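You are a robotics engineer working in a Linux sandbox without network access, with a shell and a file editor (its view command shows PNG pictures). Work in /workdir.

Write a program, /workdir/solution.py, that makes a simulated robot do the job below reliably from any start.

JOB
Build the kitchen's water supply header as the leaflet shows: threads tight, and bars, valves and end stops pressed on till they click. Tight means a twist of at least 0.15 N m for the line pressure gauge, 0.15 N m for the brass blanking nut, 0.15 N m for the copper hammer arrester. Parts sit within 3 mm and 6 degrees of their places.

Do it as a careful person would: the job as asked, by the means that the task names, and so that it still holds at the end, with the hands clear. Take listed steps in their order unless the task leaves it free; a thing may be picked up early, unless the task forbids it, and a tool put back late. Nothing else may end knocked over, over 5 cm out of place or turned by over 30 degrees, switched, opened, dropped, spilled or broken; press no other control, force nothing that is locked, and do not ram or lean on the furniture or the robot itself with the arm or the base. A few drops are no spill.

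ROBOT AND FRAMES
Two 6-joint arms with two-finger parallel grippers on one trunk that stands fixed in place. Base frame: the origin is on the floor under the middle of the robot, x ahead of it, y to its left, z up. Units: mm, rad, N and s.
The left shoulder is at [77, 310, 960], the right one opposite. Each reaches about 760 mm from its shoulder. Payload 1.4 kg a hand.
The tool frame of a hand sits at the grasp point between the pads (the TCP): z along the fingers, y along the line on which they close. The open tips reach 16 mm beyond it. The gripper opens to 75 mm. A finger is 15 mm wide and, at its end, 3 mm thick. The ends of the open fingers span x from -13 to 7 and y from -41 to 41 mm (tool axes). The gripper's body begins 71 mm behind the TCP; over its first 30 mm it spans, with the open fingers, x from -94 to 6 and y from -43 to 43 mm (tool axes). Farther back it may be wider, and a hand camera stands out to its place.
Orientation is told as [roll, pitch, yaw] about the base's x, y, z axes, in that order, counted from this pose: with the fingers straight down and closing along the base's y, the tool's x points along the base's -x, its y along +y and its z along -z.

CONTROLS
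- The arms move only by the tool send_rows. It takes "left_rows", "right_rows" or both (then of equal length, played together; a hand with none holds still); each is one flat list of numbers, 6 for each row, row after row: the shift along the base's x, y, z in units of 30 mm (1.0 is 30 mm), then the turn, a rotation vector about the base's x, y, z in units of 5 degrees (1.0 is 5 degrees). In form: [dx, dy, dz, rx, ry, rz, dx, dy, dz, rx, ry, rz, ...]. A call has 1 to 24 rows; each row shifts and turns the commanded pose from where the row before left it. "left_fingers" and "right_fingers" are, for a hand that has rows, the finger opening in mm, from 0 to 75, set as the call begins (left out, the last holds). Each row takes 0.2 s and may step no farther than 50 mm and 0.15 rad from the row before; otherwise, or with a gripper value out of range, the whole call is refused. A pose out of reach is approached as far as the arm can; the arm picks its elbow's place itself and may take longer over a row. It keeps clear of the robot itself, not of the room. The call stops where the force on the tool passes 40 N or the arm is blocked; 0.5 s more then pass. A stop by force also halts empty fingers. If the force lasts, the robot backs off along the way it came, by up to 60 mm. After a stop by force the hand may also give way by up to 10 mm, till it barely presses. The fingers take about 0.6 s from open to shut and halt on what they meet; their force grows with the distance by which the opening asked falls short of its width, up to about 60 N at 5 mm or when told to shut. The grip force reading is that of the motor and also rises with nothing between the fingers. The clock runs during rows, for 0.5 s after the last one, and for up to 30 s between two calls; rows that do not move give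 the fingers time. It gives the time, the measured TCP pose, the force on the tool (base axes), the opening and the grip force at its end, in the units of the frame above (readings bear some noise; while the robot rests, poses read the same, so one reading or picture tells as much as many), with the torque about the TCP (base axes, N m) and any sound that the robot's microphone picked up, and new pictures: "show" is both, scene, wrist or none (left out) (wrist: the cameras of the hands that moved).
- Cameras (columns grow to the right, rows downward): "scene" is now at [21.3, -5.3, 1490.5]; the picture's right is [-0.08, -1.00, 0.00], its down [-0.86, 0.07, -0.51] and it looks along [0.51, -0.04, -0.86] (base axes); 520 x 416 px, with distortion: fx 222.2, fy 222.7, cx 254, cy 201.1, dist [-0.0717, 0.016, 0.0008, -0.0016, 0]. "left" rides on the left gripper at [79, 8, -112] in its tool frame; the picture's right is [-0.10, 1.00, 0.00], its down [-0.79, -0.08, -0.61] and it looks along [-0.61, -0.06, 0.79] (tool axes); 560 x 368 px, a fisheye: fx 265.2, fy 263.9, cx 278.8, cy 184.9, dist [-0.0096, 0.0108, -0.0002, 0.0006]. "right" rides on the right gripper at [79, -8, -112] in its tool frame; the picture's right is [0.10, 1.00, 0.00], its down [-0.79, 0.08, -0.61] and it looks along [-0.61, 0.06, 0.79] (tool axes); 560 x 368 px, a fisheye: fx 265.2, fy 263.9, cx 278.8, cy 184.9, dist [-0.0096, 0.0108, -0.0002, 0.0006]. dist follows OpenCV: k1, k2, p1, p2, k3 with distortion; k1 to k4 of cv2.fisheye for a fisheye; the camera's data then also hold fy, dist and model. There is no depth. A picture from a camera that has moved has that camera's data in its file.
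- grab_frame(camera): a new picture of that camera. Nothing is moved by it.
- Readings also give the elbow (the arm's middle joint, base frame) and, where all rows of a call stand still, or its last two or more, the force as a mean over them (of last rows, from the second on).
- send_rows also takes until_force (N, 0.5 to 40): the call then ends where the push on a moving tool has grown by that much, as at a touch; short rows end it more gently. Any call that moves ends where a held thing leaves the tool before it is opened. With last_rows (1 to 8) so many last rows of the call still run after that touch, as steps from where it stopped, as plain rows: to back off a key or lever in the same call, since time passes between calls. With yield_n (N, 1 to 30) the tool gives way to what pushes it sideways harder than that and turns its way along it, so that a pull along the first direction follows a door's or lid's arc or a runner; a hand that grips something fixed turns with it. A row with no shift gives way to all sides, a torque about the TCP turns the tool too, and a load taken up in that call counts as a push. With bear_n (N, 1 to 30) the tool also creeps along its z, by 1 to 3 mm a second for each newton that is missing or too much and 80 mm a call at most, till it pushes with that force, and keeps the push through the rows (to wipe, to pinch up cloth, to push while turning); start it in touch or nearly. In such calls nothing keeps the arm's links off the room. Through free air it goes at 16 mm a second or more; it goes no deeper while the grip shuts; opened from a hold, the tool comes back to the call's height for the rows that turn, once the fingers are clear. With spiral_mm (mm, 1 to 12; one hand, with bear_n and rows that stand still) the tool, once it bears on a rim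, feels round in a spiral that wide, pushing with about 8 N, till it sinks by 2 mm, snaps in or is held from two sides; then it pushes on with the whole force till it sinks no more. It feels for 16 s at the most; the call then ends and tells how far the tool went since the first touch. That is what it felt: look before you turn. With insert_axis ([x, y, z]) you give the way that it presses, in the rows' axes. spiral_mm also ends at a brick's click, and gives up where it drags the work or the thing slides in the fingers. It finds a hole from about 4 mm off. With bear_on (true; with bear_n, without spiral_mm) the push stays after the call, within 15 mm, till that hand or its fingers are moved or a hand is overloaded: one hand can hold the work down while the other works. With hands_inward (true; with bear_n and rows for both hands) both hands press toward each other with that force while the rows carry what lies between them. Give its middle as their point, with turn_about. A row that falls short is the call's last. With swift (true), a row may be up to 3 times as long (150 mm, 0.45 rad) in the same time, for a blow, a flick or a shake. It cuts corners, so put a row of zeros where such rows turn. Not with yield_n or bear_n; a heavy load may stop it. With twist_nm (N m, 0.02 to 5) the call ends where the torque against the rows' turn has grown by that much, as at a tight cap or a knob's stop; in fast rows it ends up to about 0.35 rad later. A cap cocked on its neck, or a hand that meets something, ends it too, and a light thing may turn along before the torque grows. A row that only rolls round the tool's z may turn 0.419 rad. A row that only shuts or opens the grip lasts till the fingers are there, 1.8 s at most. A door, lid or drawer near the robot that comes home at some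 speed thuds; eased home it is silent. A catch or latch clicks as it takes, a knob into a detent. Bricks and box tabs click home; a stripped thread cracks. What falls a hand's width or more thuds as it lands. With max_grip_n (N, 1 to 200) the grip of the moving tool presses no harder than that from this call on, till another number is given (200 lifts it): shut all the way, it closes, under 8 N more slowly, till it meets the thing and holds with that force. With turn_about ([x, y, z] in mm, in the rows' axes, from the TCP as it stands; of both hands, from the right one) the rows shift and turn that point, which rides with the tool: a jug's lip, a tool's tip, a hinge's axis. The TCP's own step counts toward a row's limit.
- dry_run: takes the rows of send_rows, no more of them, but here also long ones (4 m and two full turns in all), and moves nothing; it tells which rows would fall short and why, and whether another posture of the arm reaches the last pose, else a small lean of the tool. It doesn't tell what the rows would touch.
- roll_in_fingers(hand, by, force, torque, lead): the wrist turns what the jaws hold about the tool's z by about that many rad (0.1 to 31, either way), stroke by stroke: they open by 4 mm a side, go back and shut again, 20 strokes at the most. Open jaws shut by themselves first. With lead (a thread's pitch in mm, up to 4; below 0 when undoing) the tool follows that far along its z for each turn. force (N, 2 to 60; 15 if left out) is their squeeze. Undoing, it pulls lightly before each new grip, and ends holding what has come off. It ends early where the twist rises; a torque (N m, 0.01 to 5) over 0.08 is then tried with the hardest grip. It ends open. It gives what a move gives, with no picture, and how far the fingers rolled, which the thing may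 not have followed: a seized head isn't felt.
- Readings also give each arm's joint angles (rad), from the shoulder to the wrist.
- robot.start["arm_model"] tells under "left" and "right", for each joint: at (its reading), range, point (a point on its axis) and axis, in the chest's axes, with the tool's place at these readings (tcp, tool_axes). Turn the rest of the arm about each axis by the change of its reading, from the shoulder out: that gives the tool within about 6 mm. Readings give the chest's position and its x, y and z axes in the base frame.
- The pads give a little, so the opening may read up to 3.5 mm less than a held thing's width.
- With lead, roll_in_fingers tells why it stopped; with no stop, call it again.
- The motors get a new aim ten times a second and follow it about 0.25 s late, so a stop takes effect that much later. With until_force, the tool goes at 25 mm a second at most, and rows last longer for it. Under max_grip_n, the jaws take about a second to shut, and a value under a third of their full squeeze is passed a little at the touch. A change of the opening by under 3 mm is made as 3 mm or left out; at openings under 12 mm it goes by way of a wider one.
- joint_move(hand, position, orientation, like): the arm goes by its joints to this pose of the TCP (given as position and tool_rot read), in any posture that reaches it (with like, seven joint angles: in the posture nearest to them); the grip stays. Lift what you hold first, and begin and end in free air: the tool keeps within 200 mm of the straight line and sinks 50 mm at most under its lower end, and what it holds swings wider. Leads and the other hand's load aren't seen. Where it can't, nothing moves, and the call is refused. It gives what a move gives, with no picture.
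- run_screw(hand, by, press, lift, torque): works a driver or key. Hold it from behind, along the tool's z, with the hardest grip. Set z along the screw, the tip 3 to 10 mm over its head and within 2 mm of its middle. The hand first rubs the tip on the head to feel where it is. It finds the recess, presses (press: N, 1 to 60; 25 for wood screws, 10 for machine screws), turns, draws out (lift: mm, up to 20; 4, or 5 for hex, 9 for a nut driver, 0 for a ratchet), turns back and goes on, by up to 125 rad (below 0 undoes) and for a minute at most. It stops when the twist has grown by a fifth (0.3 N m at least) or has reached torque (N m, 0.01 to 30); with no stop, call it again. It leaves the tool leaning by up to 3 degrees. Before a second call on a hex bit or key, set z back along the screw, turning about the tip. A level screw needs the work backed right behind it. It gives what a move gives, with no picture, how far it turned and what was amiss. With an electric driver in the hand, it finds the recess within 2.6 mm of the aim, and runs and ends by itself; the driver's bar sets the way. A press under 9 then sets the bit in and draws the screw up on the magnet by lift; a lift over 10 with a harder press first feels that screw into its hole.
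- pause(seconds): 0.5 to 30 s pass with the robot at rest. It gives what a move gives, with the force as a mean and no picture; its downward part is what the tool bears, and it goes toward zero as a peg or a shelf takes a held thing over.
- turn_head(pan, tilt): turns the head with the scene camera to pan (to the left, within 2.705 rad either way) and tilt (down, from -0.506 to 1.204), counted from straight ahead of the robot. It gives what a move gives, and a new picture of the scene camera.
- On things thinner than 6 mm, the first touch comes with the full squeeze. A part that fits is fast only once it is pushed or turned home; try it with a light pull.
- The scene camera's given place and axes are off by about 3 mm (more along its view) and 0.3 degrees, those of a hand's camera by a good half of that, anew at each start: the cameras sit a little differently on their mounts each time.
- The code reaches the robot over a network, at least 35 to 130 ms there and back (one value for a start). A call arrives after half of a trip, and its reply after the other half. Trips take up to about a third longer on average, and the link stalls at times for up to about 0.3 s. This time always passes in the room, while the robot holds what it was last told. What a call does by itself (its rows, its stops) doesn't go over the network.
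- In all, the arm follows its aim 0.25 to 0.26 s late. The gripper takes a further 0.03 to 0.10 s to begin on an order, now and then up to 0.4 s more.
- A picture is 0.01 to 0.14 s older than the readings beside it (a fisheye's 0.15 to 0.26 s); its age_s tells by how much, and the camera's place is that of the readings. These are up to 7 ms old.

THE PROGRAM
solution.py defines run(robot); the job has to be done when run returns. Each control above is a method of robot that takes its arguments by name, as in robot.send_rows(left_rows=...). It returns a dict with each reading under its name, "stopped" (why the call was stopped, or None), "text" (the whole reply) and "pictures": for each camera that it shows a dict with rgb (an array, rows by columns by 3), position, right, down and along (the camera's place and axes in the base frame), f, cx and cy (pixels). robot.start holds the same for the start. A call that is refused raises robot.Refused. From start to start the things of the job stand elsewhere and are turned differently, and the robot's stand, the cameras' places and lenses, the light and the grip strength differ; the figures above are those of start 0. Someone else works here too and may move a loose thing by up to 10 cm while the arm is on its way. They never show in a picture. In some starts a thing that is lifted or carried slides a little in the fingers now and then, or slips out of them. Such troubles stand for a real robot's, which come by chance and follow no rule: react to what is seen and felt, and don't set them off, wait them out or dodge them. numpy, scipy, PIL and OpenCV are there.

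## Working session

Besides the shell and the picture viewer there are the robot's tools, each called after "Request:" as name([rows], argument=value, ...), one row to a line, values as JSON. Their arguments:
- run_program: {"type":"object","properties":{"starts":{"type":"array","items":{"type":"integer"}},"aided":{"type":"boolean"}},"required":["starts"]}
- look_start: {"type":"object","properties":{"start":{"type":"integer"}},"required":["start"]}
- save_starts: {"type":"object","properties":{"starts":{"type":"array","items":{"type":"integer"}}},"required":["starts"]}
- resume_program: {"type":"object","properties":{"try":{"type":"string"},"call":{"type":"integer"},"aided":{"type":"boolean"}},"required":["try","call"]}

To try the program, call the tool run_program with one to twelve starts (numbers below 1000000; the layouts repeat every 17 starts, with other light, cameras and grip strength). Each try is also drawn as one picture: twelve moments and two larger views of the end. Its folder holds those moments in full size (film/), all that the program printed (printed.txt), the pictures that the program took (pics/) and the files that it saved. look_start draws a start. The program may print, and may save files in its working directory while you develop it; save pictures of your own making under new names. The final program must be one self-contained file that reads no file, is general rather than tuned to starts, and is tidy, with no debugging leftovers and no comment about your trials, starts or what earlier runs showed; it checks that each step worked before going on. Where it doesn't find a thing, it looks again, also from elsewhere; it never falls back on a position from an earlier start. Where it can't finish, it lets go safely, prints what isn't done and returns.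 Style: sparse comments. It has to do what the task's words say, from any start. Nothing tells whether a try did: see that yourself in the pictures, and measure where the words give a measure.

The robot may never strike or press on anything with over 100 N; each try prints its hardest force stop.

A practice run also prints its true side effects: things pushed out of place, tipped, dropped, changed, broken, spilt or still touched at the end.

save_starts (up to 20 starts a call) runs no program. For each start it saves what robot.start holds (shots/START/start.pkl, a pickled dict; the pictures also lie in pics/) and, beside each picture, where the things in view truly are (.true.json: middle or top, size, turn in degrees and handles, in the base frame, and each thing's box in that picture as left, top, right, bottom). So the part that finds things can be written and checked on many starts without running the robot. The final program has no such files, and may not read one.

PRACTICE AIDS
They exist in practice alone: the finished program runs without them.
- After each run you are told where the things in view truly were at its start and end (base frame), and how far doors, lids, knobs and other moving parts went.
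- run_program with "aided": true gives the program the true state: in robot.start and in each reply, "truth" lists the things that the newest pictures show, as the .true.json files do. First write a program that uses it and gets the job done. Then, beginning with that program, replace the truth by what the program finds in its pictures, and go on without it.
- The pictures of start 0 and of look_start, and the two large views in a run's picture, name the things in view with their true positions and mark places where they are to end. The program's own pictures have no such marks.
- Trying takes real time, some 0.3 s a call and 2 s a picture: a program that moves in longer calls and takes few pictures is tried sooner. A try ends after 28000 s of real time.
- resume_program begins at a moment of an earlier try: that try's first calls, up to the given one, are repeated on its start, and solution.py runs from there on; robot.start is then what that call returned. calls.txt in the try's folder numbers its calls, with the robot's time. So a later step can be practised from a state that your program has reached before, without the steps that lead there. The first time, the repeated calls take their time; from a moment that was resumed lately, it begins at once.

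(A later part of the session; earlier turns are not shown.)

View /workdir/v/a.png

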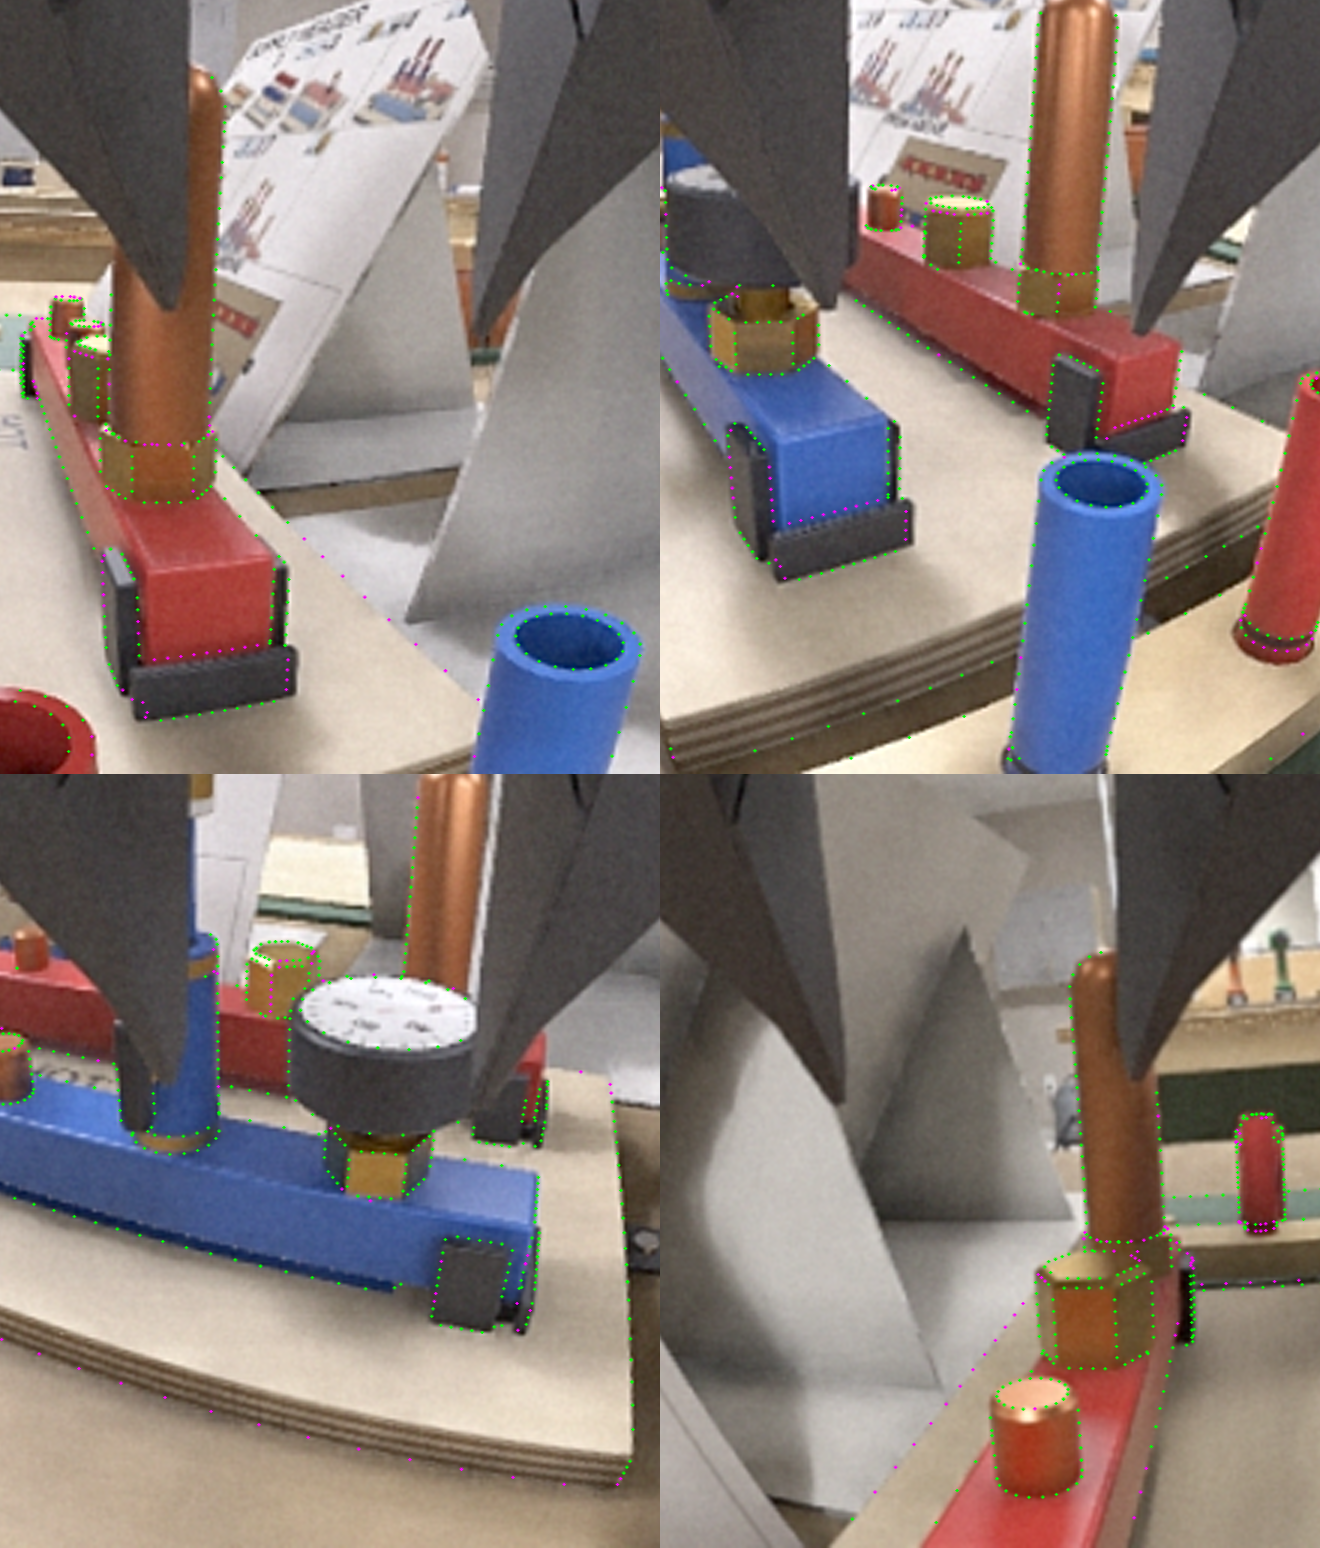

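```bash
cd /workdir; ls; ls src dev runs; wc -l src/*.py; cat src/a_base.py src/b_shapes.py
```

```text
dev
pics
runs
shots
solution.py
src
start0
up.py
v
dev:
__pycache__
ba.py
cam.py
core.py
ex.py
fitdims.py
harness.py
jl.py
kfit.py
kin.py
sfm.py
sh.py
shapes_D_old.txt
sheet.py
t1.py
world.py

runs:
002_start0
003_start0
004_start0
004_start14
005_start0
006_start3
007_start3
008_start3
009_start3
009_start8
010_start3
011_start3
012_start3
013_start3
014_start3
015_start3
016_start3
017_start3
018_start3
019_start3
020_start3

src:
a_base.py
b_shapes.py
c_world.py
d_arm.py
e_plan.py
f_work.py
  201 src/a_base.py
  210 src/b_shapes.py
  345 src/c_world.py
  304 src/d_arm.py
   80 src/e_plan.py
  215 src/f_work.py
 1355 total
import copy
import itertools

import cv2
import numpy as np
from numpy.linalg import norm
from scipy.spatial import ConvexHull
from scipy.spatial.transform import Rotation

DEG = np.pi / 180
EX, EY, EZ = np.eye(3)
FINGERS_DOWN = np.diag([-1.0, 1.0, -1.0])


# ---------------------------------------------------------------- geometry

def unit(v):
    v = np.asarray(v, float)
    return v / (norm(v, axis=-1, keepdims=True) + 1e-12)


def cross(a, b):
    a, b = np.asarray(a, float), np.asarray(b, float)
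    return a[..., [1, 2, 0]] * b[..., [2, 0, 1]] - a[..., [2, 0, 1]] * b[..., [1, 2, 0]]


def skew(v):
    return np.array([[0, -v[2], v[1]], [v[2], 0, -v[0]], [-v[1], v[0], 0.0]])


def rot(w):
    return cv2.Rodrigues(np.array(w, float))[0]


def rotvec(R):
    return Rotation.from_matrix(R).as_rotvec()


def pose(p=(0, 0, 0), R=None):
    T = np.eye(4)
    T[:3, 3] = p
    if R is not None:
        T[:3, :3] = R
    return T


def inverse(T):
    return pose(-T[:3, :3].T @ T[:3, 3], T[:3, :3].T)


def apply(T, points):
    return np.asarray(points, float) @ T[:3, :3].T + T[:3, 3]


def nudged(T, step):
    return pose(T[:3, 3] + step[:3], rot(step[3:]) @ T[:3, :3])


def shifted(T, shift):
    return pose(T[:3, 3] + shift, T[:3, :3])


def difference(A, B):
    return np.r_[A[:3, 3] - B[:3, 3], rotvec(A[:3, :3] @ B[:3, :3].T)]


def lever(arm):
    """Carries a small shift and turn over to a point that lies `arm` away."""
    M = np.eye(6)
    M[:3, 3:] = -skew(arm)
    return M


def both(R):
    return np.kron(np.eye(2), R)


def upright(p, yaw=0.0):
    return pose(p, rot(EZ * yaw))


def heading(v):
    return np.arctan2(v[1], v[0])


def wrap(angle, period=2 * np.pi):
    return (angle + period / 2) % period - period / 2


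def angle_between(a, b):
    return np.arctan2(norm(cross(a, b)), np.dot(a, b))


def turn_onto(a, b):
    return rot(unit(cross(a, b)) * angle_between(a, b))


def tool_pose(p, yaw, tilt):
    return pose(p, rot(EZ * yaw) @ rot(-EY * tilt) @ FINGERS_DOWN)


def nearest_rotation(M):
    u, _, v = np.linalg.svd(np.array(M, float))
    return u @ v


class Lens:
    def __init__(self, picture):
        self.f = np.array([picture["f"], picture.get("fy", picture["f"])])
        self.c = np.array([picture["cx"], picture["cy"]])
        self.k = np.r_[picture.get("dist", []), np.zeros(5)]
        self.fisheye = picture.get("model") == "fisheye"

    def project(self, X):
        k = self.k
        if self.fisheye:
            r = np.hypot(X[..., 0], X[..., 1]) + 1e-9
            t = np.arctan2(r, X[..., 2])
            s = t * t
            t = t * (1 + s * (k[0] + s * (k[1] + s * (k[2] + s * k[3]))))
            return X[..., :2] * (t / r)[..., None] * self.f + self.c
        z = np.maximum(X[..., 2], 1e-3)
        x, y = np.clip(X[..., 0] / z, -2, 2), np.clip(X[..., 1] / z, -2, 2)
        s = x * x + y * y
        g = 1 + s * (k[0] + s * (k[1] + s * k[4]))
        return np.stack([x * g + 2 * k[2] * x * y + k[3] * (s + 2 * x * x),
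                         y * g + 2 * k[3] * x * y + k[2] * (s + 2 * y * y)], -1) * self.f + self.c

    def rays(self, uv):
        m = (uv - self.c) / self.f
        for _ in range(8):
            if self.fisheye:
                t = norm(m, axis=-1, keepdims=True) + 1e-9
                X = np.concatenate([m * np.sin(t) / t, np.cos(t)], -1)
            else:
                X = np.concatenate([m, np.ones_like(m[..., :1])], -1)
            m = m + (uv - self.project(X)) / self.f
        return unit(X)

    def slopes(self, X):
        return np.stack([self.project(X + 0.05 * e) - self.project(X - 0.05 * e) for e in np.eye(3)], -1) * 10


def camera_pose(picture):
    axes = np.array([picture["right"], picture["down"], picture["along"]], float).T
    return pose(picture["position"], nearest_rotation(axes))


class Chain:
    """Kinematics of one arm: a swivel, three parallel hinges, the wrist's yaw and its roll."""

    JOINTS = [0, 1, 3, 4, 5, 6]
    SQUARE = np.array([0, 90, 90, 0, 90, 0]) * DEG
    LINK_WEIGHTS = np.array([11.8, 9.8, 3.9, 3.9, 6.9])

    def __init__(self, start, side):
        model = start["arm_model"][side]
        chest = np.array(start["chest position"], float)
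        self.zero = self.start_q = np.array(model["at"])[self.JOINTS]
        self.low, self.high = np.array(model["range"])[self.JOINTS].T
        self.points = np.array(model["point"])[self.JOINTS] + chest
        self.axes = unit(np.array(model["axis"])[self.JOINTS])
        self.tool = self.start_tool = pose(model["tcp"] + chest, nearest_rotation(np.array(model["tool_axes"]).T))
        tool, J, p = self.forward(self.SQUARE)
        p[:, 1], p[5, 0] = p[0, 1], p[3, 0]
        self.zero, self.points, self.axes = self.SQUARE, p, np.round(J[3:].T)
        self.tool = pose([tool[0, 3], p[0, 1], tool[2, 3]], FINGERS_DOWN)

    def forward(self, q):
        R, t = np.eye(3), np.zeros(3)
        points, axes = np.empty((6, 3)), np.empty((6, 3))
        for i in range(6):
            points[i], axes[i] = R @ self.points[i] + t, R @ self.axes[i]
            Q = rot(axes[i] * (q[i] - self.zero[i]))
            R, t = Q @ R, Q @ (t - points[i]) + points[i]
        T = pose(t, R) @ self.tool
        return T, np.vstack([cross(axes, T[:3, 3] - points).T, axes.T]), points

    def gravity(self, q):
        T, J, p = self.forward(q)
        centres = np.vstack([(p[1:4] + p[2:5]) / 2, p[5], apply(T, [-35, 0, -95])])
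        moments = cross(centres[None] - p[:, None], -EZ) * self.LINK_WEIGHTS[None, :, None] / 1000
        return np.triu(np.einsum("ijk,ki->ij", moments, J[3:]), -1).sum(1)

    def solve(self, T):
        """Joint angles for one tool pose or many; the elbow is straight where a pose is too far off."""
        p = self.points
        R = T[..., :3, :3] @ FINGERS_DOWN
        wrist = T[..., :3, 3] + R @ ([p[3, 0], p[3, 1], p[4, 2]] - self.tool[:3, 3]) - p[0]
        swivel = np.arctan2(wrist[..., 1], wrist[..., 0])
        c, s = np.cos(swivel)[..., None], np.sin(swivel)[..., None]
        ahead, aside = c * R[..., 0, :] + s * R[..., 1, :], c * R[..., 1, :] - s * R[..., 0, :]
        pitch = np.arctan2(ahead[..., 2], R[..., 2, 2])
        shoulder, upper, fore, neck = (p[i, 0] - p[j, 0] - 1j * (p[i, 2] - p[j, 2]) for i, j in ((1, 0), (2, 1), (3, 2), (4, 3)))
        span = norm(wrist[..., :2], axis=-1) - 1j * wrist[..., 2] - shoulder - 1j * neck.imag * np.exp(1j * pitch)
        elbow = np.arccos(np.clip((abs(span) ** 2 - abs(upper) ** 2 - abs(fore) ** 2) / (2 * abs(upper * fore)), -1, 1))
        second = elbow - np.angle(fore / upper)
        first = np.angle(span / (upper + fore * np.exp(1j * second)))
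        turns = [swivel, first, second, wrap(pitch - first - second),
                 -np.arcsin(np.clip(aside[..., 2], -1, 1)), np.arctan2(aside[..., 0], aside[..., 1])]
        return self.SQUARE + np.stack(turns, -1) * self.axes.sum(1)
# ---------------------------------------------------------------- shapes of the things

ROW = 50
PORTS = (-90, -30, 30, 90)
FITTINGS = {"red": ("valve", "valve", "nut", "arrester"), "blue": ("valve", "valve", "valve", "gauge")}
PAINTS = {
    "red": (165, 42, 38), "blue": (42, 76, 160), "green": (66, 88, 68), "wood": (175, 148, 112),
    "black": (36, 35, 36), "brass": (160, 115, 42), "copper": (150, 75, 35), "white": (205, 203, 200),
    "red bore": (70, 14, 12), "blue bore": (14, 26, 70), "grey": (130, 130, 125), "bench": (155, 122, 85),
}
PAINT = {name: i for i, name in enumerate(PAINTS)}
METAL = np.isin(list(PAINTS), ["brass", "copper", "grey"])
ALONG_X = pose(R=rot(EY * np.pi / 2))
RING = np.array([rot(EZ * i * np.pi / 10)[:, 0] for i in range(20)])


def colour_features(rgb):
    r, g, b = np.moveaxis(np.log(np.asarray(rgb, np.float32) + 14), -1, 0)
    return np.stack([r - g, b - g, 0.15 * (r + g + b)], -1)


TINTS = colour_features(list(PAINTS.values()))


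class Shape:
    """Convex solids, with points on their edges and on the axes of their round faces."""

    def __init__(self):
        self.solids, self.edges, self.barrels, self.parts, self.balls = [], [], [], [], []

    def solid(self, corners, paint):
        planes = ConvexHull(corners).equations
        planes = planes[np.unique(np.round(planes, 3), axis=0, return_index=True)[1]]
        middle = (corners.min(0) + corners.max(0)) / 2
        self.solids.append((planes, PAINT[paint], middle, norm(corners - middle, axis=1).max()))
        self.parts.append(corners)

    def line(self, a, b, spacing=3.0):
        a, b = np.array(a, float), np.array(b, float)
        length = norm(b - a)
        if length > 3.5:
            count = int(np.clip(length / spacing - 0.2, 1, 24))
            self.edges += [np.r_[a + (b - a) * (i + 1) / (count + 1), unit(b - a)] for i in range(count)]

    def prism(self, outline, z0, z1, paint, inset=1.0):
        low, high = (np.c_[outline * k, np.full(len(outline), z)] for k, z in ((1, z0), (inset, z1)))
        self.solid(np.vstack([low, high]), paint)
        for i in range(len(outline)):
            self.line(high[i - 1], high[i])
            self.line(low[i], high[i])
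            if z1 - z0 > 3:
                self.line(low[i - 1], low[i])

    def box(self, x, y, z, paint):
        self.prism(np.array([[x[0], y[0]], [x[1], y[0]], [x[1], y[1]], [x[0], y[1]]], float), *z, paint)

    def hexagon(self, flats, z0, z1, paint, inset=1.0):
        a = (np.arange(6) + 0.5) * np.pi / 3
        self.prism(np.c_[np.cos(a), np.sin(a)] * flats / np.sqrt(3), z0, z1, paint, inset)

    def lathe(self, profile, paint, frame=np.eye(4), rims=None):
        self.solid(apply(frame, np.vstack([RING * r + EZ * z for z, r in profile])), paint)
        for i in range(len(profile)) if rims is None else rims:
            z, r = profile[i]
            self.edges += list(np.c_[apply(frame, RING * r + EZ * z), cross(EZ, RING) @ frame[:3, :3].T])
        for (z0, r0), (z1, r1) in zip(profile, profile[1:]):
            if r0 == r1 and z1 - z0 > 3:
                count = int(np.clip((z1 - z0) / 3 - 0.2, 1, 20))
                self.barrels += [np.r_[apply(frame, EZ * z), frame[:3, 2], r0]
                                 for z in np.linspace(z0, z1, count + 2)[1:-1]]

    def done(self):
        self.edges, self.barrels = np.reshape(self.edges, (-1, 6)), np.reshape(self.barrels, (-1, 7))
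        self.corners = np.vstack(self.parts)
        self.skin = self.edges[np.unique(np.round(self.edges[:, :3] / 6), axis=0, return_index=True)[1], :3]
        self.middle = (self.corners.min(0) + self.corners.max(0)) / 2
        self.reach = norm(self.corners - self.middle, axis=1).max()
        return self

    def outline(self, eye):
        centre, axis, radius = self.barrels[:, :3], self.barrels[:, 3:6], self.barrels[:, 6:]
        toward = eye - centre
        toward -= axis * (toward * axis).sum(1, keepdims=True)
        sine = np.minimum(radius / (norm(toward, axis=1, keepdims=True) + 1e-9), 1)
        front, side = unit(toward) * sine * radius, cross(axis, unit(toward)) * np.sqrt(1 - sine ** 2) * radius
        edges = [self.edges, np.c_[centre + front + side, axis], np.c_[centre + front - side, axis]]
        for centre, radius in self.balls:
            sine, facing = min(radius / norm(eye - centre), 1), turn_onto(EZ, eye - centre)
            rim = (RING * np.sqrt(1 - sine ** 2) + EZ * sine) * radius
            edges.append(np.c_[centre + rim @ facing.T, cross(EZ, RING) @ facing.T])
        edges = np.vstack(edges)
        return edges[:, :3], edges[:, 3:]

    def cast(self, eye, rays):
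        depth, paint = np.full(len(rays), np.inf), np.full(len(rays), -1)
        for planes, colour, middle, reach in self.solids:
            toward = middle - eye
            near = np.flatnonzero(rays @ toward > np.sqrt(max(toward @ toward - reach ** 2, 0)) - 1e-6
                                  if toward @ toward > reach ** 2 else np.ones(len(rays)))
            if len(near):
                closing = rays[near] @ planes[:, :3].T
                t = -(planes[:, :3] @ eye + planes[:, 3]) / np.where(closing == 0, 1e-12, closing)
                enter, leave = np.where(closing < 0, t, 0).max(1), np.where(closing >= 0, t, np.inf).min(1)
                hit = (enter < leave) & (enter < depth[near])
                depth[near[hit]], paint[near[hit]] = enter[hit], colour
        return depth, paint

    def distance(self, points):
        return np.min([(points @ planes[:, :3].T + planes[:, 3]).max(1) for planes, *_ in self.solids], 0)


def board_shape():
    s = Shape()
    s.box((-105, 105), (-170, 170), (-16.5, 0), "wood")
    for x, paint in ((ROW, "red"), (-ROW, "blue")):
        s.box((x - 10, x + 10), (-100, 100), (0, 0.2), paint)
        for end in (1, -1):
            for wall in (1, -1):
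                s.box((x + wall * 14.8, x + wall * 18.8), (end * 112.6, end * 130.2), (0, 29.8), "black")
            s.box((x - 14.8, x + 14.8), (end * 112.6, end * 135.3), (0, 7), "black")
            s.box((x - 15.6, x + 15.6), (end * 135.3, end * 139), (0, 14), "black")
    return s.done()


def bar_shape(paint):
    s = Shape()
    s.box((-134.5, 134.5), (-13.4, 13.4), (0, 27.8), paint)
    s.lathe([(-156.5, 7.1), (-134.5, 7.1)], "brass", shifted(ALONG_X, EZ * 13.9))
    for x, fitting in zip(PORTS, FITTINGS[paint]):
        if fitting == "valve":
            s.lathe([(27.8, 7.7), (44.3, 7.7), (45.8, 6.2)], "copper", pose(EX * x), rims=(0, 2))
        else:
            s.lathe([(27.8, 7.5), (39.2, 7.5)], "brass", pose(EX * x))
    return s.done()


def valve_shape(paint):
    s = Shape()
    s.lathe([(0, 13), (58, 13)], paint)
    s.lathe([(1.5, 13.1), (6, 13.1)], "brass", rims=(1,))
    s.lathe([(52, 13.1), (56.5, 13.1)], "brass", rims=(0,))
    s.lathe([(-0.1, 7.7), (0, 7.7)], paint + " bore", rims=(0,))
    s.lathe([(58, 7.7), (58.1, 7.7)], paint + " bore", rims=(1,))
    s.lathe([(12, 3.5), (18.5, 3.5)], "brass", shifted(ALONG_X, EZ * 29), rims=())
    s.box((18.5, 24.8), (-3, 3), (13.6, 44.3), "black")
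    return s.done()


def pipe_shape(paint):
    s = Shape()
    s.lathe([(0, 7.8), (75, 7.8)], paint)
    s.lathe([(-0.1, 5.6), (0, 5.6)], paint + " bore", rims=(0,))
    s.lathe([(75, 5.6), (75.1, 5.6)], paint + " bore", rims=(1,))
    return s.done()


def stop_shape():
    s = Shape()
    s.lathe([(0, 12.5), (4, 12.5)], "grey", rims=(0,))
    s.lathe([(4, 12.3), (22.8, 12.3), (26, 9.5)], "brass")
    return s.done()


def nut_shape():
    s = Shape()
    s.hexagon(25.1, 0, 21, "brass")
    s.hexagon(25.1, 21, 23, "brass", inset=0.85)
    return s.done()


def gauge_shape():
    s = Shape()
    s.hexagon(25, 0, 14, "brass")
    s.lathe([(14, 5), (27.8, 5)], "brass", rims=())
    s.lathe([(27.8, 24.6), (48.1, 24.6)], "black")
    s.lathe([(48.1, 22.2), (48.3, 22.2)], "white", rims=(1,))
    return s.done()


def arrester_shape():
    s = Shape()
    s.hexagon(25, 0, 15, "brass")
    dome = [(90.1 + 12.2 * np.sin(a), 12.2 * np.cos(a)) for a in np.radians([0, 25, 50, 75])]
    s.lathe([(15, 12.2)] + dome, "copper", rims=(0,))
    s.balls.append((EZ * 90.1, 12.2))
    return s.done()


def tray_shape():
    s = Shape()
    s.box((-140, 140), (-90, 90), (-10, 0), "green")
    return s.done()


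def rack_shape():
    s = Shape()
    s.box((-132.2, 132.2), (-15.3, 15.3), (0, 20), "wood")
    return s.done()


def hand_shape(gap):
    """The hand with some room to spare, for what it hides in a picture."""
    s = Shape()
    for side in (1, -1):
        y = gap / 2
        tip = [[x, y + t, 19] for x in (6, -13) for t in (-0.8, 3.5)]
        root = [[x, y + t, z] for x in (10, -72) for t in (-0.8, 30) for z in (-50, -72)]
        s.solid(np.array(tip + root) * [1, side, 1], "black")
    s.solid(np.array(list(itertools.product((12, -94), (-50, 50), (-62, -160)))), "black")
    return s.done()
```

```bash
cd /workdir; cat src/c_world.py
```

```text
# ---------------------------------------------------------------- seeing

def spd_inverse(M):
    scale = 1 / np.sqrt(np.diag(M))
    scale = scale[:, None] * scale[None]
    return np.linalg.inv(M * scale) * scale


def spread(mm, degrees):
    return np.diag(np.r_[np.broadcast_to(mm, 3), np.broadcast_to(degrees, 3) * DEG] ** 2)


def sample(image, uv):
    flat = uv.reshape(-1, uv.shape[-2], 2).astype(np.float32)
    out = cv2.remap(image, flat, None, cv2.INTER_LINEAR, borderMode=cv2.BORDER_REPLICATE)
    return out.reshape(uv.shape[:-1] + (-1,))


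class Angles:
    """Six uncertain joint angles."""

    def __init__(self, value=np.zeros(6)):
        self.value = value

    def move(self, step):
        self.value = self.value + step


class Frame:
    """An uncertain pose."""

    def __init__(self, T):
        self.value = T

    def move(self, step):
        self.value = nudged(self.value, step)


class Stance:
    """An arm at rest: its readings, and how the true joints differ from them."""

    def __init__(self, arm, q, gap, slack):
        self.arm, self.q, self.gap, self.slack = arm, q, gap, slack
        self.known = None

    def carry(self, frame):
        """Pose of a frame that rides on the tool, and its slopes against each unknown."""
        q = self.q + self.arm.offsets.value + self.slack.value
        if self.known is None or (self.known[0] != q).any():
            self.known = (q, *self.arm.chain.forward(q))
        _, tool, J, _ = self.known
        base = self.arm.base.value
        tool = base @ shifted(tool, -self.arm.chain.points[0])
        T = tool @ frame.value
        J = lever(T[:3, 3] - tool[:3, 3]) @ both(base[:3, :3]) @ J
        return T, [(self.arm.offsets, J), (self.slack, J), (frame, both(tool[:3, :3])),
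                   (self.arm.base, lever(T[:3, 3] - base[:3, 3]))]

    def tool(self):
        return self.carry(Frame(np.eye(4)))[0]


class Thing:
    def __init__(self, kind, colour, shape, frame=None, holder=None):
        self.kind, self.colour, self.shape, self.frame, self.holder = kind, colour, shape, frame, holder
        self.name = f"{colour} {kind}".strip()

    @property
    def T(self):
        return self.holder.stance.carry(self.frame)[0] if self.holder else self.frame.value

    @property
    def p(self):
        return self.T[:3, 3]


class Shot:
    def __init__(self, picture, mount, arm, stances):
        self.lens, self.mount, self.arm, self.stances = Lens(picture), mount, arm, stances
        self.rgb = np.ascontiguousarray(np.asarray(picture["rgb"], np.uint8)[..., :3])
        self.blurs = {}

    def camera(self):
        if self.arm:
            return self.stances[self.arm].carry(self.mount)
        return self.mount.value, [(self.mount, np.eye(6))]

    def relative(self, frame, holder):
        """Pose of a frame as the camera sees it, and its slopes against each unknown."""
        C, camera_slopes = self.camera()
        T, slopes = self.stances[holder].carry(frame) if holder else (frame.value, [(frame, np.eye(6))])
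        turn = both(C[:3, :3].T)
        back = -turn @ lever(T[:3, 3] - C[:3, 3])
        return inverse(C) @ T, [(u, turn @ J) for u, J in slopes] + [(u, back @ J) for u, J in camera_slopes]

    def tints(self, uv, blur):
        if blur not in self.blurs:
            smooth = cv2.GaussianBlur(colour_features(self.rgb), (0, 0), blur)
            self.blurs[blur] = np.clip(smooth * 48 + 128.5, 0, 255).astype(np.uint8)
        return (sample(self.blurs[blur], uv).astype(np.float32) - 128) / 48

    def shows(self, uv, margin=4):
        size = np.array(self.rgb.shape[1::-1])
        inside = ((uv > margin) & (uv < size - 1 - margin)).all(-1)
        return inside & (norm(uv - size / 2, axis=-1) < 0.51 * size[0]) if self.lens.fisheye else inside


class Outline:
    """The edges of a thing that a shot should show, with the paints on their two sides."""

    def __init__(self, shot, thing, scenery, reach=1.5):
        self.shot, self.thing = shot, thing
        self.T, self.slopes = shot.relative(thing.frame, thing.holder)
        points, along = thing.shape.outline(inverse(self.T)[:3, 3])
        X = apply(self.T, points)
        uv = shot.lens.project(X)
        keep = shot.shows(uv) & (X[:, 2] > 5)
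        X, uv, along = X[keep], uv[keep], along[keep] @ self.T[:3, :3].T
        optics = shot.lens.slopes(X)
        along = np.einsum("nij,nj->ni", optics, along)
        normal = unit(along) @ np.array([[0, 1], [-1, 0]])
        rays = np.vstack([unit(X), shot.lens.rays(np.vstack([uv - reach * normal, uv + reach * normal]))])
        own, paint = self.cast(thing.shape, self.T, rays)
        depth, clear = own.copy(), np.ones(len(rays), bool)
        far = np.tile(norm(X, axis=1), 3)
        toward = unit(apply(self.T, thing.shape.middle))
        cone = np.arccos(np.clip(rays @ toward, -1, 1)).max(initial=0)
        for other, shape, T in scenery:
            middle = apply(T, shape.middle)
            if other is thing or (norm(middle) > shape.reach and
                                  angle_between(middle, toward) > cone + np.arcsin(shape.reach / norm(middle))):
                continue
            t, colour = self.cast(shape, T, rays)
            paint, depth = np.where(t < depth, colour, paint), np.minimum(t, depth)
            clear &= t > far - 2.5
        paint = np.where(paint < 0, PAINT["bench"], paint).reshape(3, -1)
        mine = (np.isfinite(own) & (own <= depth)).reshape(3, -1)
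        free = (own > far - 1.2).reshape(3, -1)[0] & (mine[1] | mine[2])
        telling = (paint[1] != paint[2]) | METAL[paint[1]]
        keep = free & telling & clear.reshape(3, -1).all(0) & (norm(along, axis=1) * far[:len(X)] > 0.15 * shot.lens.f[0])
        cells = np.c_[np.floor(uv / 2), np.floor(wrap(np.arctan2(*normal.T), np.pi) / 0.8)]
        first = np.flatnonzero(keep)[np.unique(cells[keep], axis=0, return_index=True)[1]]
        self.X, self.uv, self.normal, self.paints = X[first], uv[first], normal[first], paint[1:, first]
        self.outward = (mine[1] * 1.0 - mine[2])[first]
        self.contrast = TINTS[self.paints[1]] - TINTS[self.paints[0]]
        self.shiny = METAL[self.paints].any(0)
        self.optics = np.concatenate([optics[first], cross((self.X - self.T[:3, 3])[:, None], optics[first])], 2)
        self.J = np.einsum("ni,nij->nj", self.normal, self.optics)

    @staticmethod
    def cast(shape, T, rays):
        return shape.cast(inverse(T)[:3, 3], rays @ T[:3, :3])

    def agreement(self, step):
        """How well colour steps across the edges match the expected ones, from 0 to 1."""
        want, size = norm(self.contrast, axis=1) + 1e-6, norm(step, axis=-1) + 1e-6
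        along = (step * self.contrast).sum(-1) / want
        match = np.clip(2.5 * along / (want + 0.15), 0, 1) * np.clip(2 * along / size - 0.6, 0, 1)
        return np.maximum(match, np.where(self.shiny, 0.45, 0.08) * np.clip(size / 0.3, 0, 1))

    def scores(self, twists, width):
        pick = self.uv + np.einsum("nij,kj->kni", self.optics, twists)
        after, before = (self.shot.tints(pick + k * width * self.normal, 0.45 * width) for k in (1, -1))
        return self.agreement(after - before).sum(1)

    def find_edges(self, span):
        offsets = np.arange(-span - 2, span + 2.01, 0.5)
        line = self.uv + offsets[:, None, None] * self.normal
        aside = self.normal[:, ::-1] * [1, -1]
        rgb = sum(sample(self.shot.rgb, line + k * aside).astype(np.float32) for k in (-1, 0, 1)) / 3
        rgb = cv2.GaussianBlur(rgb, (1, 5), sigmaX=0, sigmaY=1.0)
        sharp, tint = norm(rgb[2:] - rgb[:-2], axis=2), colour_features(rgb)
        before, here, after = sharp[2:-4], sharp[3:-3], sharp[4:-2]
        weight = self.agreement(tint[7:-1] - tint[1:-7]) * (here > before) * (here >= after) * np.clip(here / 6, 0, 1)
        weight *= np.sqrt(here / (cv2.dilate(here, np.ones((9, 1), np.uint8)) + 1e-6))
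        place = offsets[4:-4, None] + 0.25 * (before - after) / np.minimum(before - 2 * here + after, -1e-6)
        best = np.argsort(-weight, axis=0)[:3]
        self.found, self.weight = np.take_along_axis(place, best, 0), np.take_along_axis(weight, best, 0)

    def pull(self, twist, doubt):
        """Normal equations for the thing's pose, from the edges found near the outline after this twist."""
        variance = 0.3 ** 2 + doubt
        off = self.found - self.J @ twist
        likely = self.weight * np.exp(-0.5 * off ** 2 / (variance + 0.35 ** 2))
        share = likely / (likely.sum(0) + 0.12)
        self.held = share.sum(0)
        off = (share * off).sum(0) / (self.held + 1e-9)
        w = self.held / variance
        # Blur widens a whole outline and shading shifts it; such errors don't average out along it.
        A = np.c_[self.J, 0.2 * self.outward, 0.12 * self.normal, off]
        M = A.T @ (A * w[:, None])
        M = M - M[:, 6:9] @ np.linalg.solve(M[6:9, 6:9] + np.eye(3), M[6:9])
        return M[:6, :6], M[:6, 9]


class Sighting:
    def __init__(self, outline, twist):
        self.shot, self.thing = outline.shot, outline.thing
        self.frame, self.holder = self.thing.frame, self.thing.holder
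        self.T = nudged(outline.T, twist)
        self.H, self.g = outline.pull(twist, 0)
        self.count, self.held = len(outline.uv), outline.held.sum()


def quality(sightings):
    return sum(s.held for s in sightings) / (sum(s.count for s in sightings) + 4)


class World:
    """A joint estimate of the arms' errors, the cameras' mounts and the poses of all things."""

    def __init__(self):
        self.unknowns, self.things, self.sightings = [], [], []
        self.info, self.away, self.covariance = np.zeros((0, 0)), np.zeros(0), None
        self.random = np.random.default_rng(0)

    def rows(self, unknowns):
        return np.concatenate([6 * self.unknowns.index(u) + np.arange(6) for u in unknowns])

    def add(self, unknown, noise, links=()):
        """Takes in an unknown that is a sum of linked ones and of this noise."""
        self.unknowns.append(unknown)
        self.info, self.away = np.pad(self.info, (0, 6)), np.pad(self.away, (0, 6))
        rows = self.rows([unknown] + [u for u, _ in links])
        A = np.hstack([np.eye(6)] + [-M for _, M in links])
        np.add.at(self.info, np.ix_(rows, rows), A.T @ spd_inverse(noise) @ A)
        self.away[-6:] = -A @ self.away[rows]
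        self.covariance = None
        return unknown

    def normal_equations(self):
        H, g = self.info.copy(), -self.info @ self.away
        for s in self.sightings:
            T, slopes = s.shot.relative(s.frame, s.holder)
            rows, G = self.rows([u for u, _ in slopes]), np.hstack([J for _, J in slopes])
            np.add.at(H, np.ix_(rows, rows), G.T @ s.H @ G)
            np.add.at(g, rows, G.T @ (s.g - s.H @ difference(T, s.T)))
        return H, g

    def relax(self, rounds=2):
        for _ in range(rounds):
            H, g = self.normal_equations()
            self.covariance = spd_inverse(H)
            step = self.covariance @ g
            self.away = self.away + step
            for unknown, part in zip(self.unknowns, step.reshape(-1, 6)):
                unknown.move(part)

    def doubt(self, unknowns):
        if self.covariance is None:
            self.covariance = spd_inverse(self.normal_equations()[0])
        rows = self.rows(unknowns)
        return self.covariance[np.ix_(rows, rows)]

    def settle(self, needed):
        """Folds the sightings into the estimate and forgets the unknowns that are no longer needed."""
        needed = [u for u in self.unknowns if u in needed]
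        self.covariance = self.doubt(needed)
        self.unknowns, self.sightings = needed, []
        self.info, self.away = spd_inverse(self.covariance), np.zeros(6 * len(needed))

    def scenery(self, shot, also=()):
        to_camera = inverse(shot.camera()[0])
        items = [(t, t.shape, shot.relative(t.frame, t.holder)[0]) for t in dict.fromkeys([*self.things, *also])]
        return items + [(None, stance.arm.cover(stance.gap), to_camera @ stance.tool()) for stance in shot.stances.values()]

    def outlines(self, shots, things, reach=1.5, least=5):
        found = []
        for shot in shots:
            scenery = self.scenery(shot, things)
            for thing, shape, T in scenery:
                middle = apply(T, shape.middle)
                if thing in things and (norm(middle) < 2 * shape.reach or middle[2] > 0 and shot.shows(
                        shot.lens.project(middle), -shot.lens.f[0] * shape.reach / norm(middle))):
                    outline = Outline(shot, thing, scenery, reach)
                    if len(outline.uv) >= least:
                        found.append(outline)
        return found

    @staticmethod
    def gains(outline, unknowns):
        G = np.zeros((6, len(unknowns), 6))
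        for u, J in outline.slopes:
            G[:, unknowns.index(u)] += J
        return G.reshape(6, -1)

    def match(self, shots, things, widths=(), rounds=2):
        """Fits the things' outlines to the shots, after a search at these blurs. Leaves the estimate as it was."""
        unknowns = list(dict.fromkeys(u for s in shots for t in things for u, _ in s.relative(t.frame, t.holder)[1]))
        values = [u.value for u in unknowns]
        covariance = self.doubt(unknowns)
        info, moved, sightings = spd_inverse(covariance), np.zeros(len(covariance)), []

        def advance(step):
            moved[:] += step
            for u, part in zip(unknowns, step.reshape(-1, 6)):
                u.move(part)

        for width in widths:
            outlines = self.outlines(shots, things, min(width, 2.0))
            if outlines:
                step, covariance = self.search(outlines, unknowns, covariance, info, moved, width)
                advance(step)
        for turn in range(rounds):
            outlines = self.outlines(shots, things)
            gains = [self.gains(o, unknowns) for o in outlines]
            doubts = [np.minimum(np.einsum("ni,ij,nj->n", o.J, G @ covariance @ G.T, o.J), 9 / 9 ** turn)
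                      for o, G in zip(outlines, gains)]
            for o, doubt in zip(outlines, doubts):
                o.find_edges(np.clip(np.ceil(2.5 * np.sqrt(doubt.max())), 3, 7))
            step = np.zeros(len(moved))
            for cooling in (1, 1, 0.4, 0.15, 0.05, 0, 0)[3 * (turn > 0):]:
                H, g = info.copy(), -info @ (moved + step)
                for o, G, doubt in zip(outlines, gains, doubts):
                    own_H, own_g = o.pull(G @ step, cooling * doubt)
                    H, g = H + G.T @ own_H @ G, g + G.T @ own_g
                step += spd_inverse(H) @ g
            sightings = [Sighting(o, G @ step) for o, G in zip(outlines, gains)]
            advance(step)
        for u, value in zip(unknowns, values):
            u.value = value
        return sightings

    def search(self, outlines, unknowns, covariance, info, moved, width):
        """Tries many poses within the doubt, and narrows it around the best."""
        gains = [self.gains(o, unknowns) for o in outlines]
        root = np.linalg.cholesky(covariance)
        seen = sum(root.T @ G.T @ o.J.T @ o.J @ G @ root for o, G in zip(outlines, gains))
        count = sum(len(o.uv) for o in outlines)
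        sizes, ways = np.linalg.eigh(seen / count)
        sizes, ways = np.sqrt(np.maximum(sizes, 1e-9)) / width, root @ ways
        wide = sizes > 0.25
        best, scale = np.zeros(wide.sum()), np.ones(wide.sum())
        for tries in (int(np.clip(60 * np.prod(1 + 2 * sizes[wide]), 100, 4000)), 200) if wide.any() else ():
            z = best + self.random.normal(size=(tries, len(best))) * scale * (np.arange(tries) > 0)[:, None]
            steps = z @ ways[:, wide].T
            score = sum(o.scores(steps @ G.T, width) for o, G in zip(outlines, gains)) / count
            score -= 0.004 * np.einsum("ki,ki->k", (moved + steps) @ info, moved + steps)
            best, scale = z[score.argmax()], np.minimum(1, 0.5 / sizes[wide])
        narrow = ways * np.minimum(1, 0.7 / sizes)
        return ways[:, wide] @ best, narrow @ narrow.T

    def accept(self, sightings):
        self.sightings += sightings
        self.relax()
```

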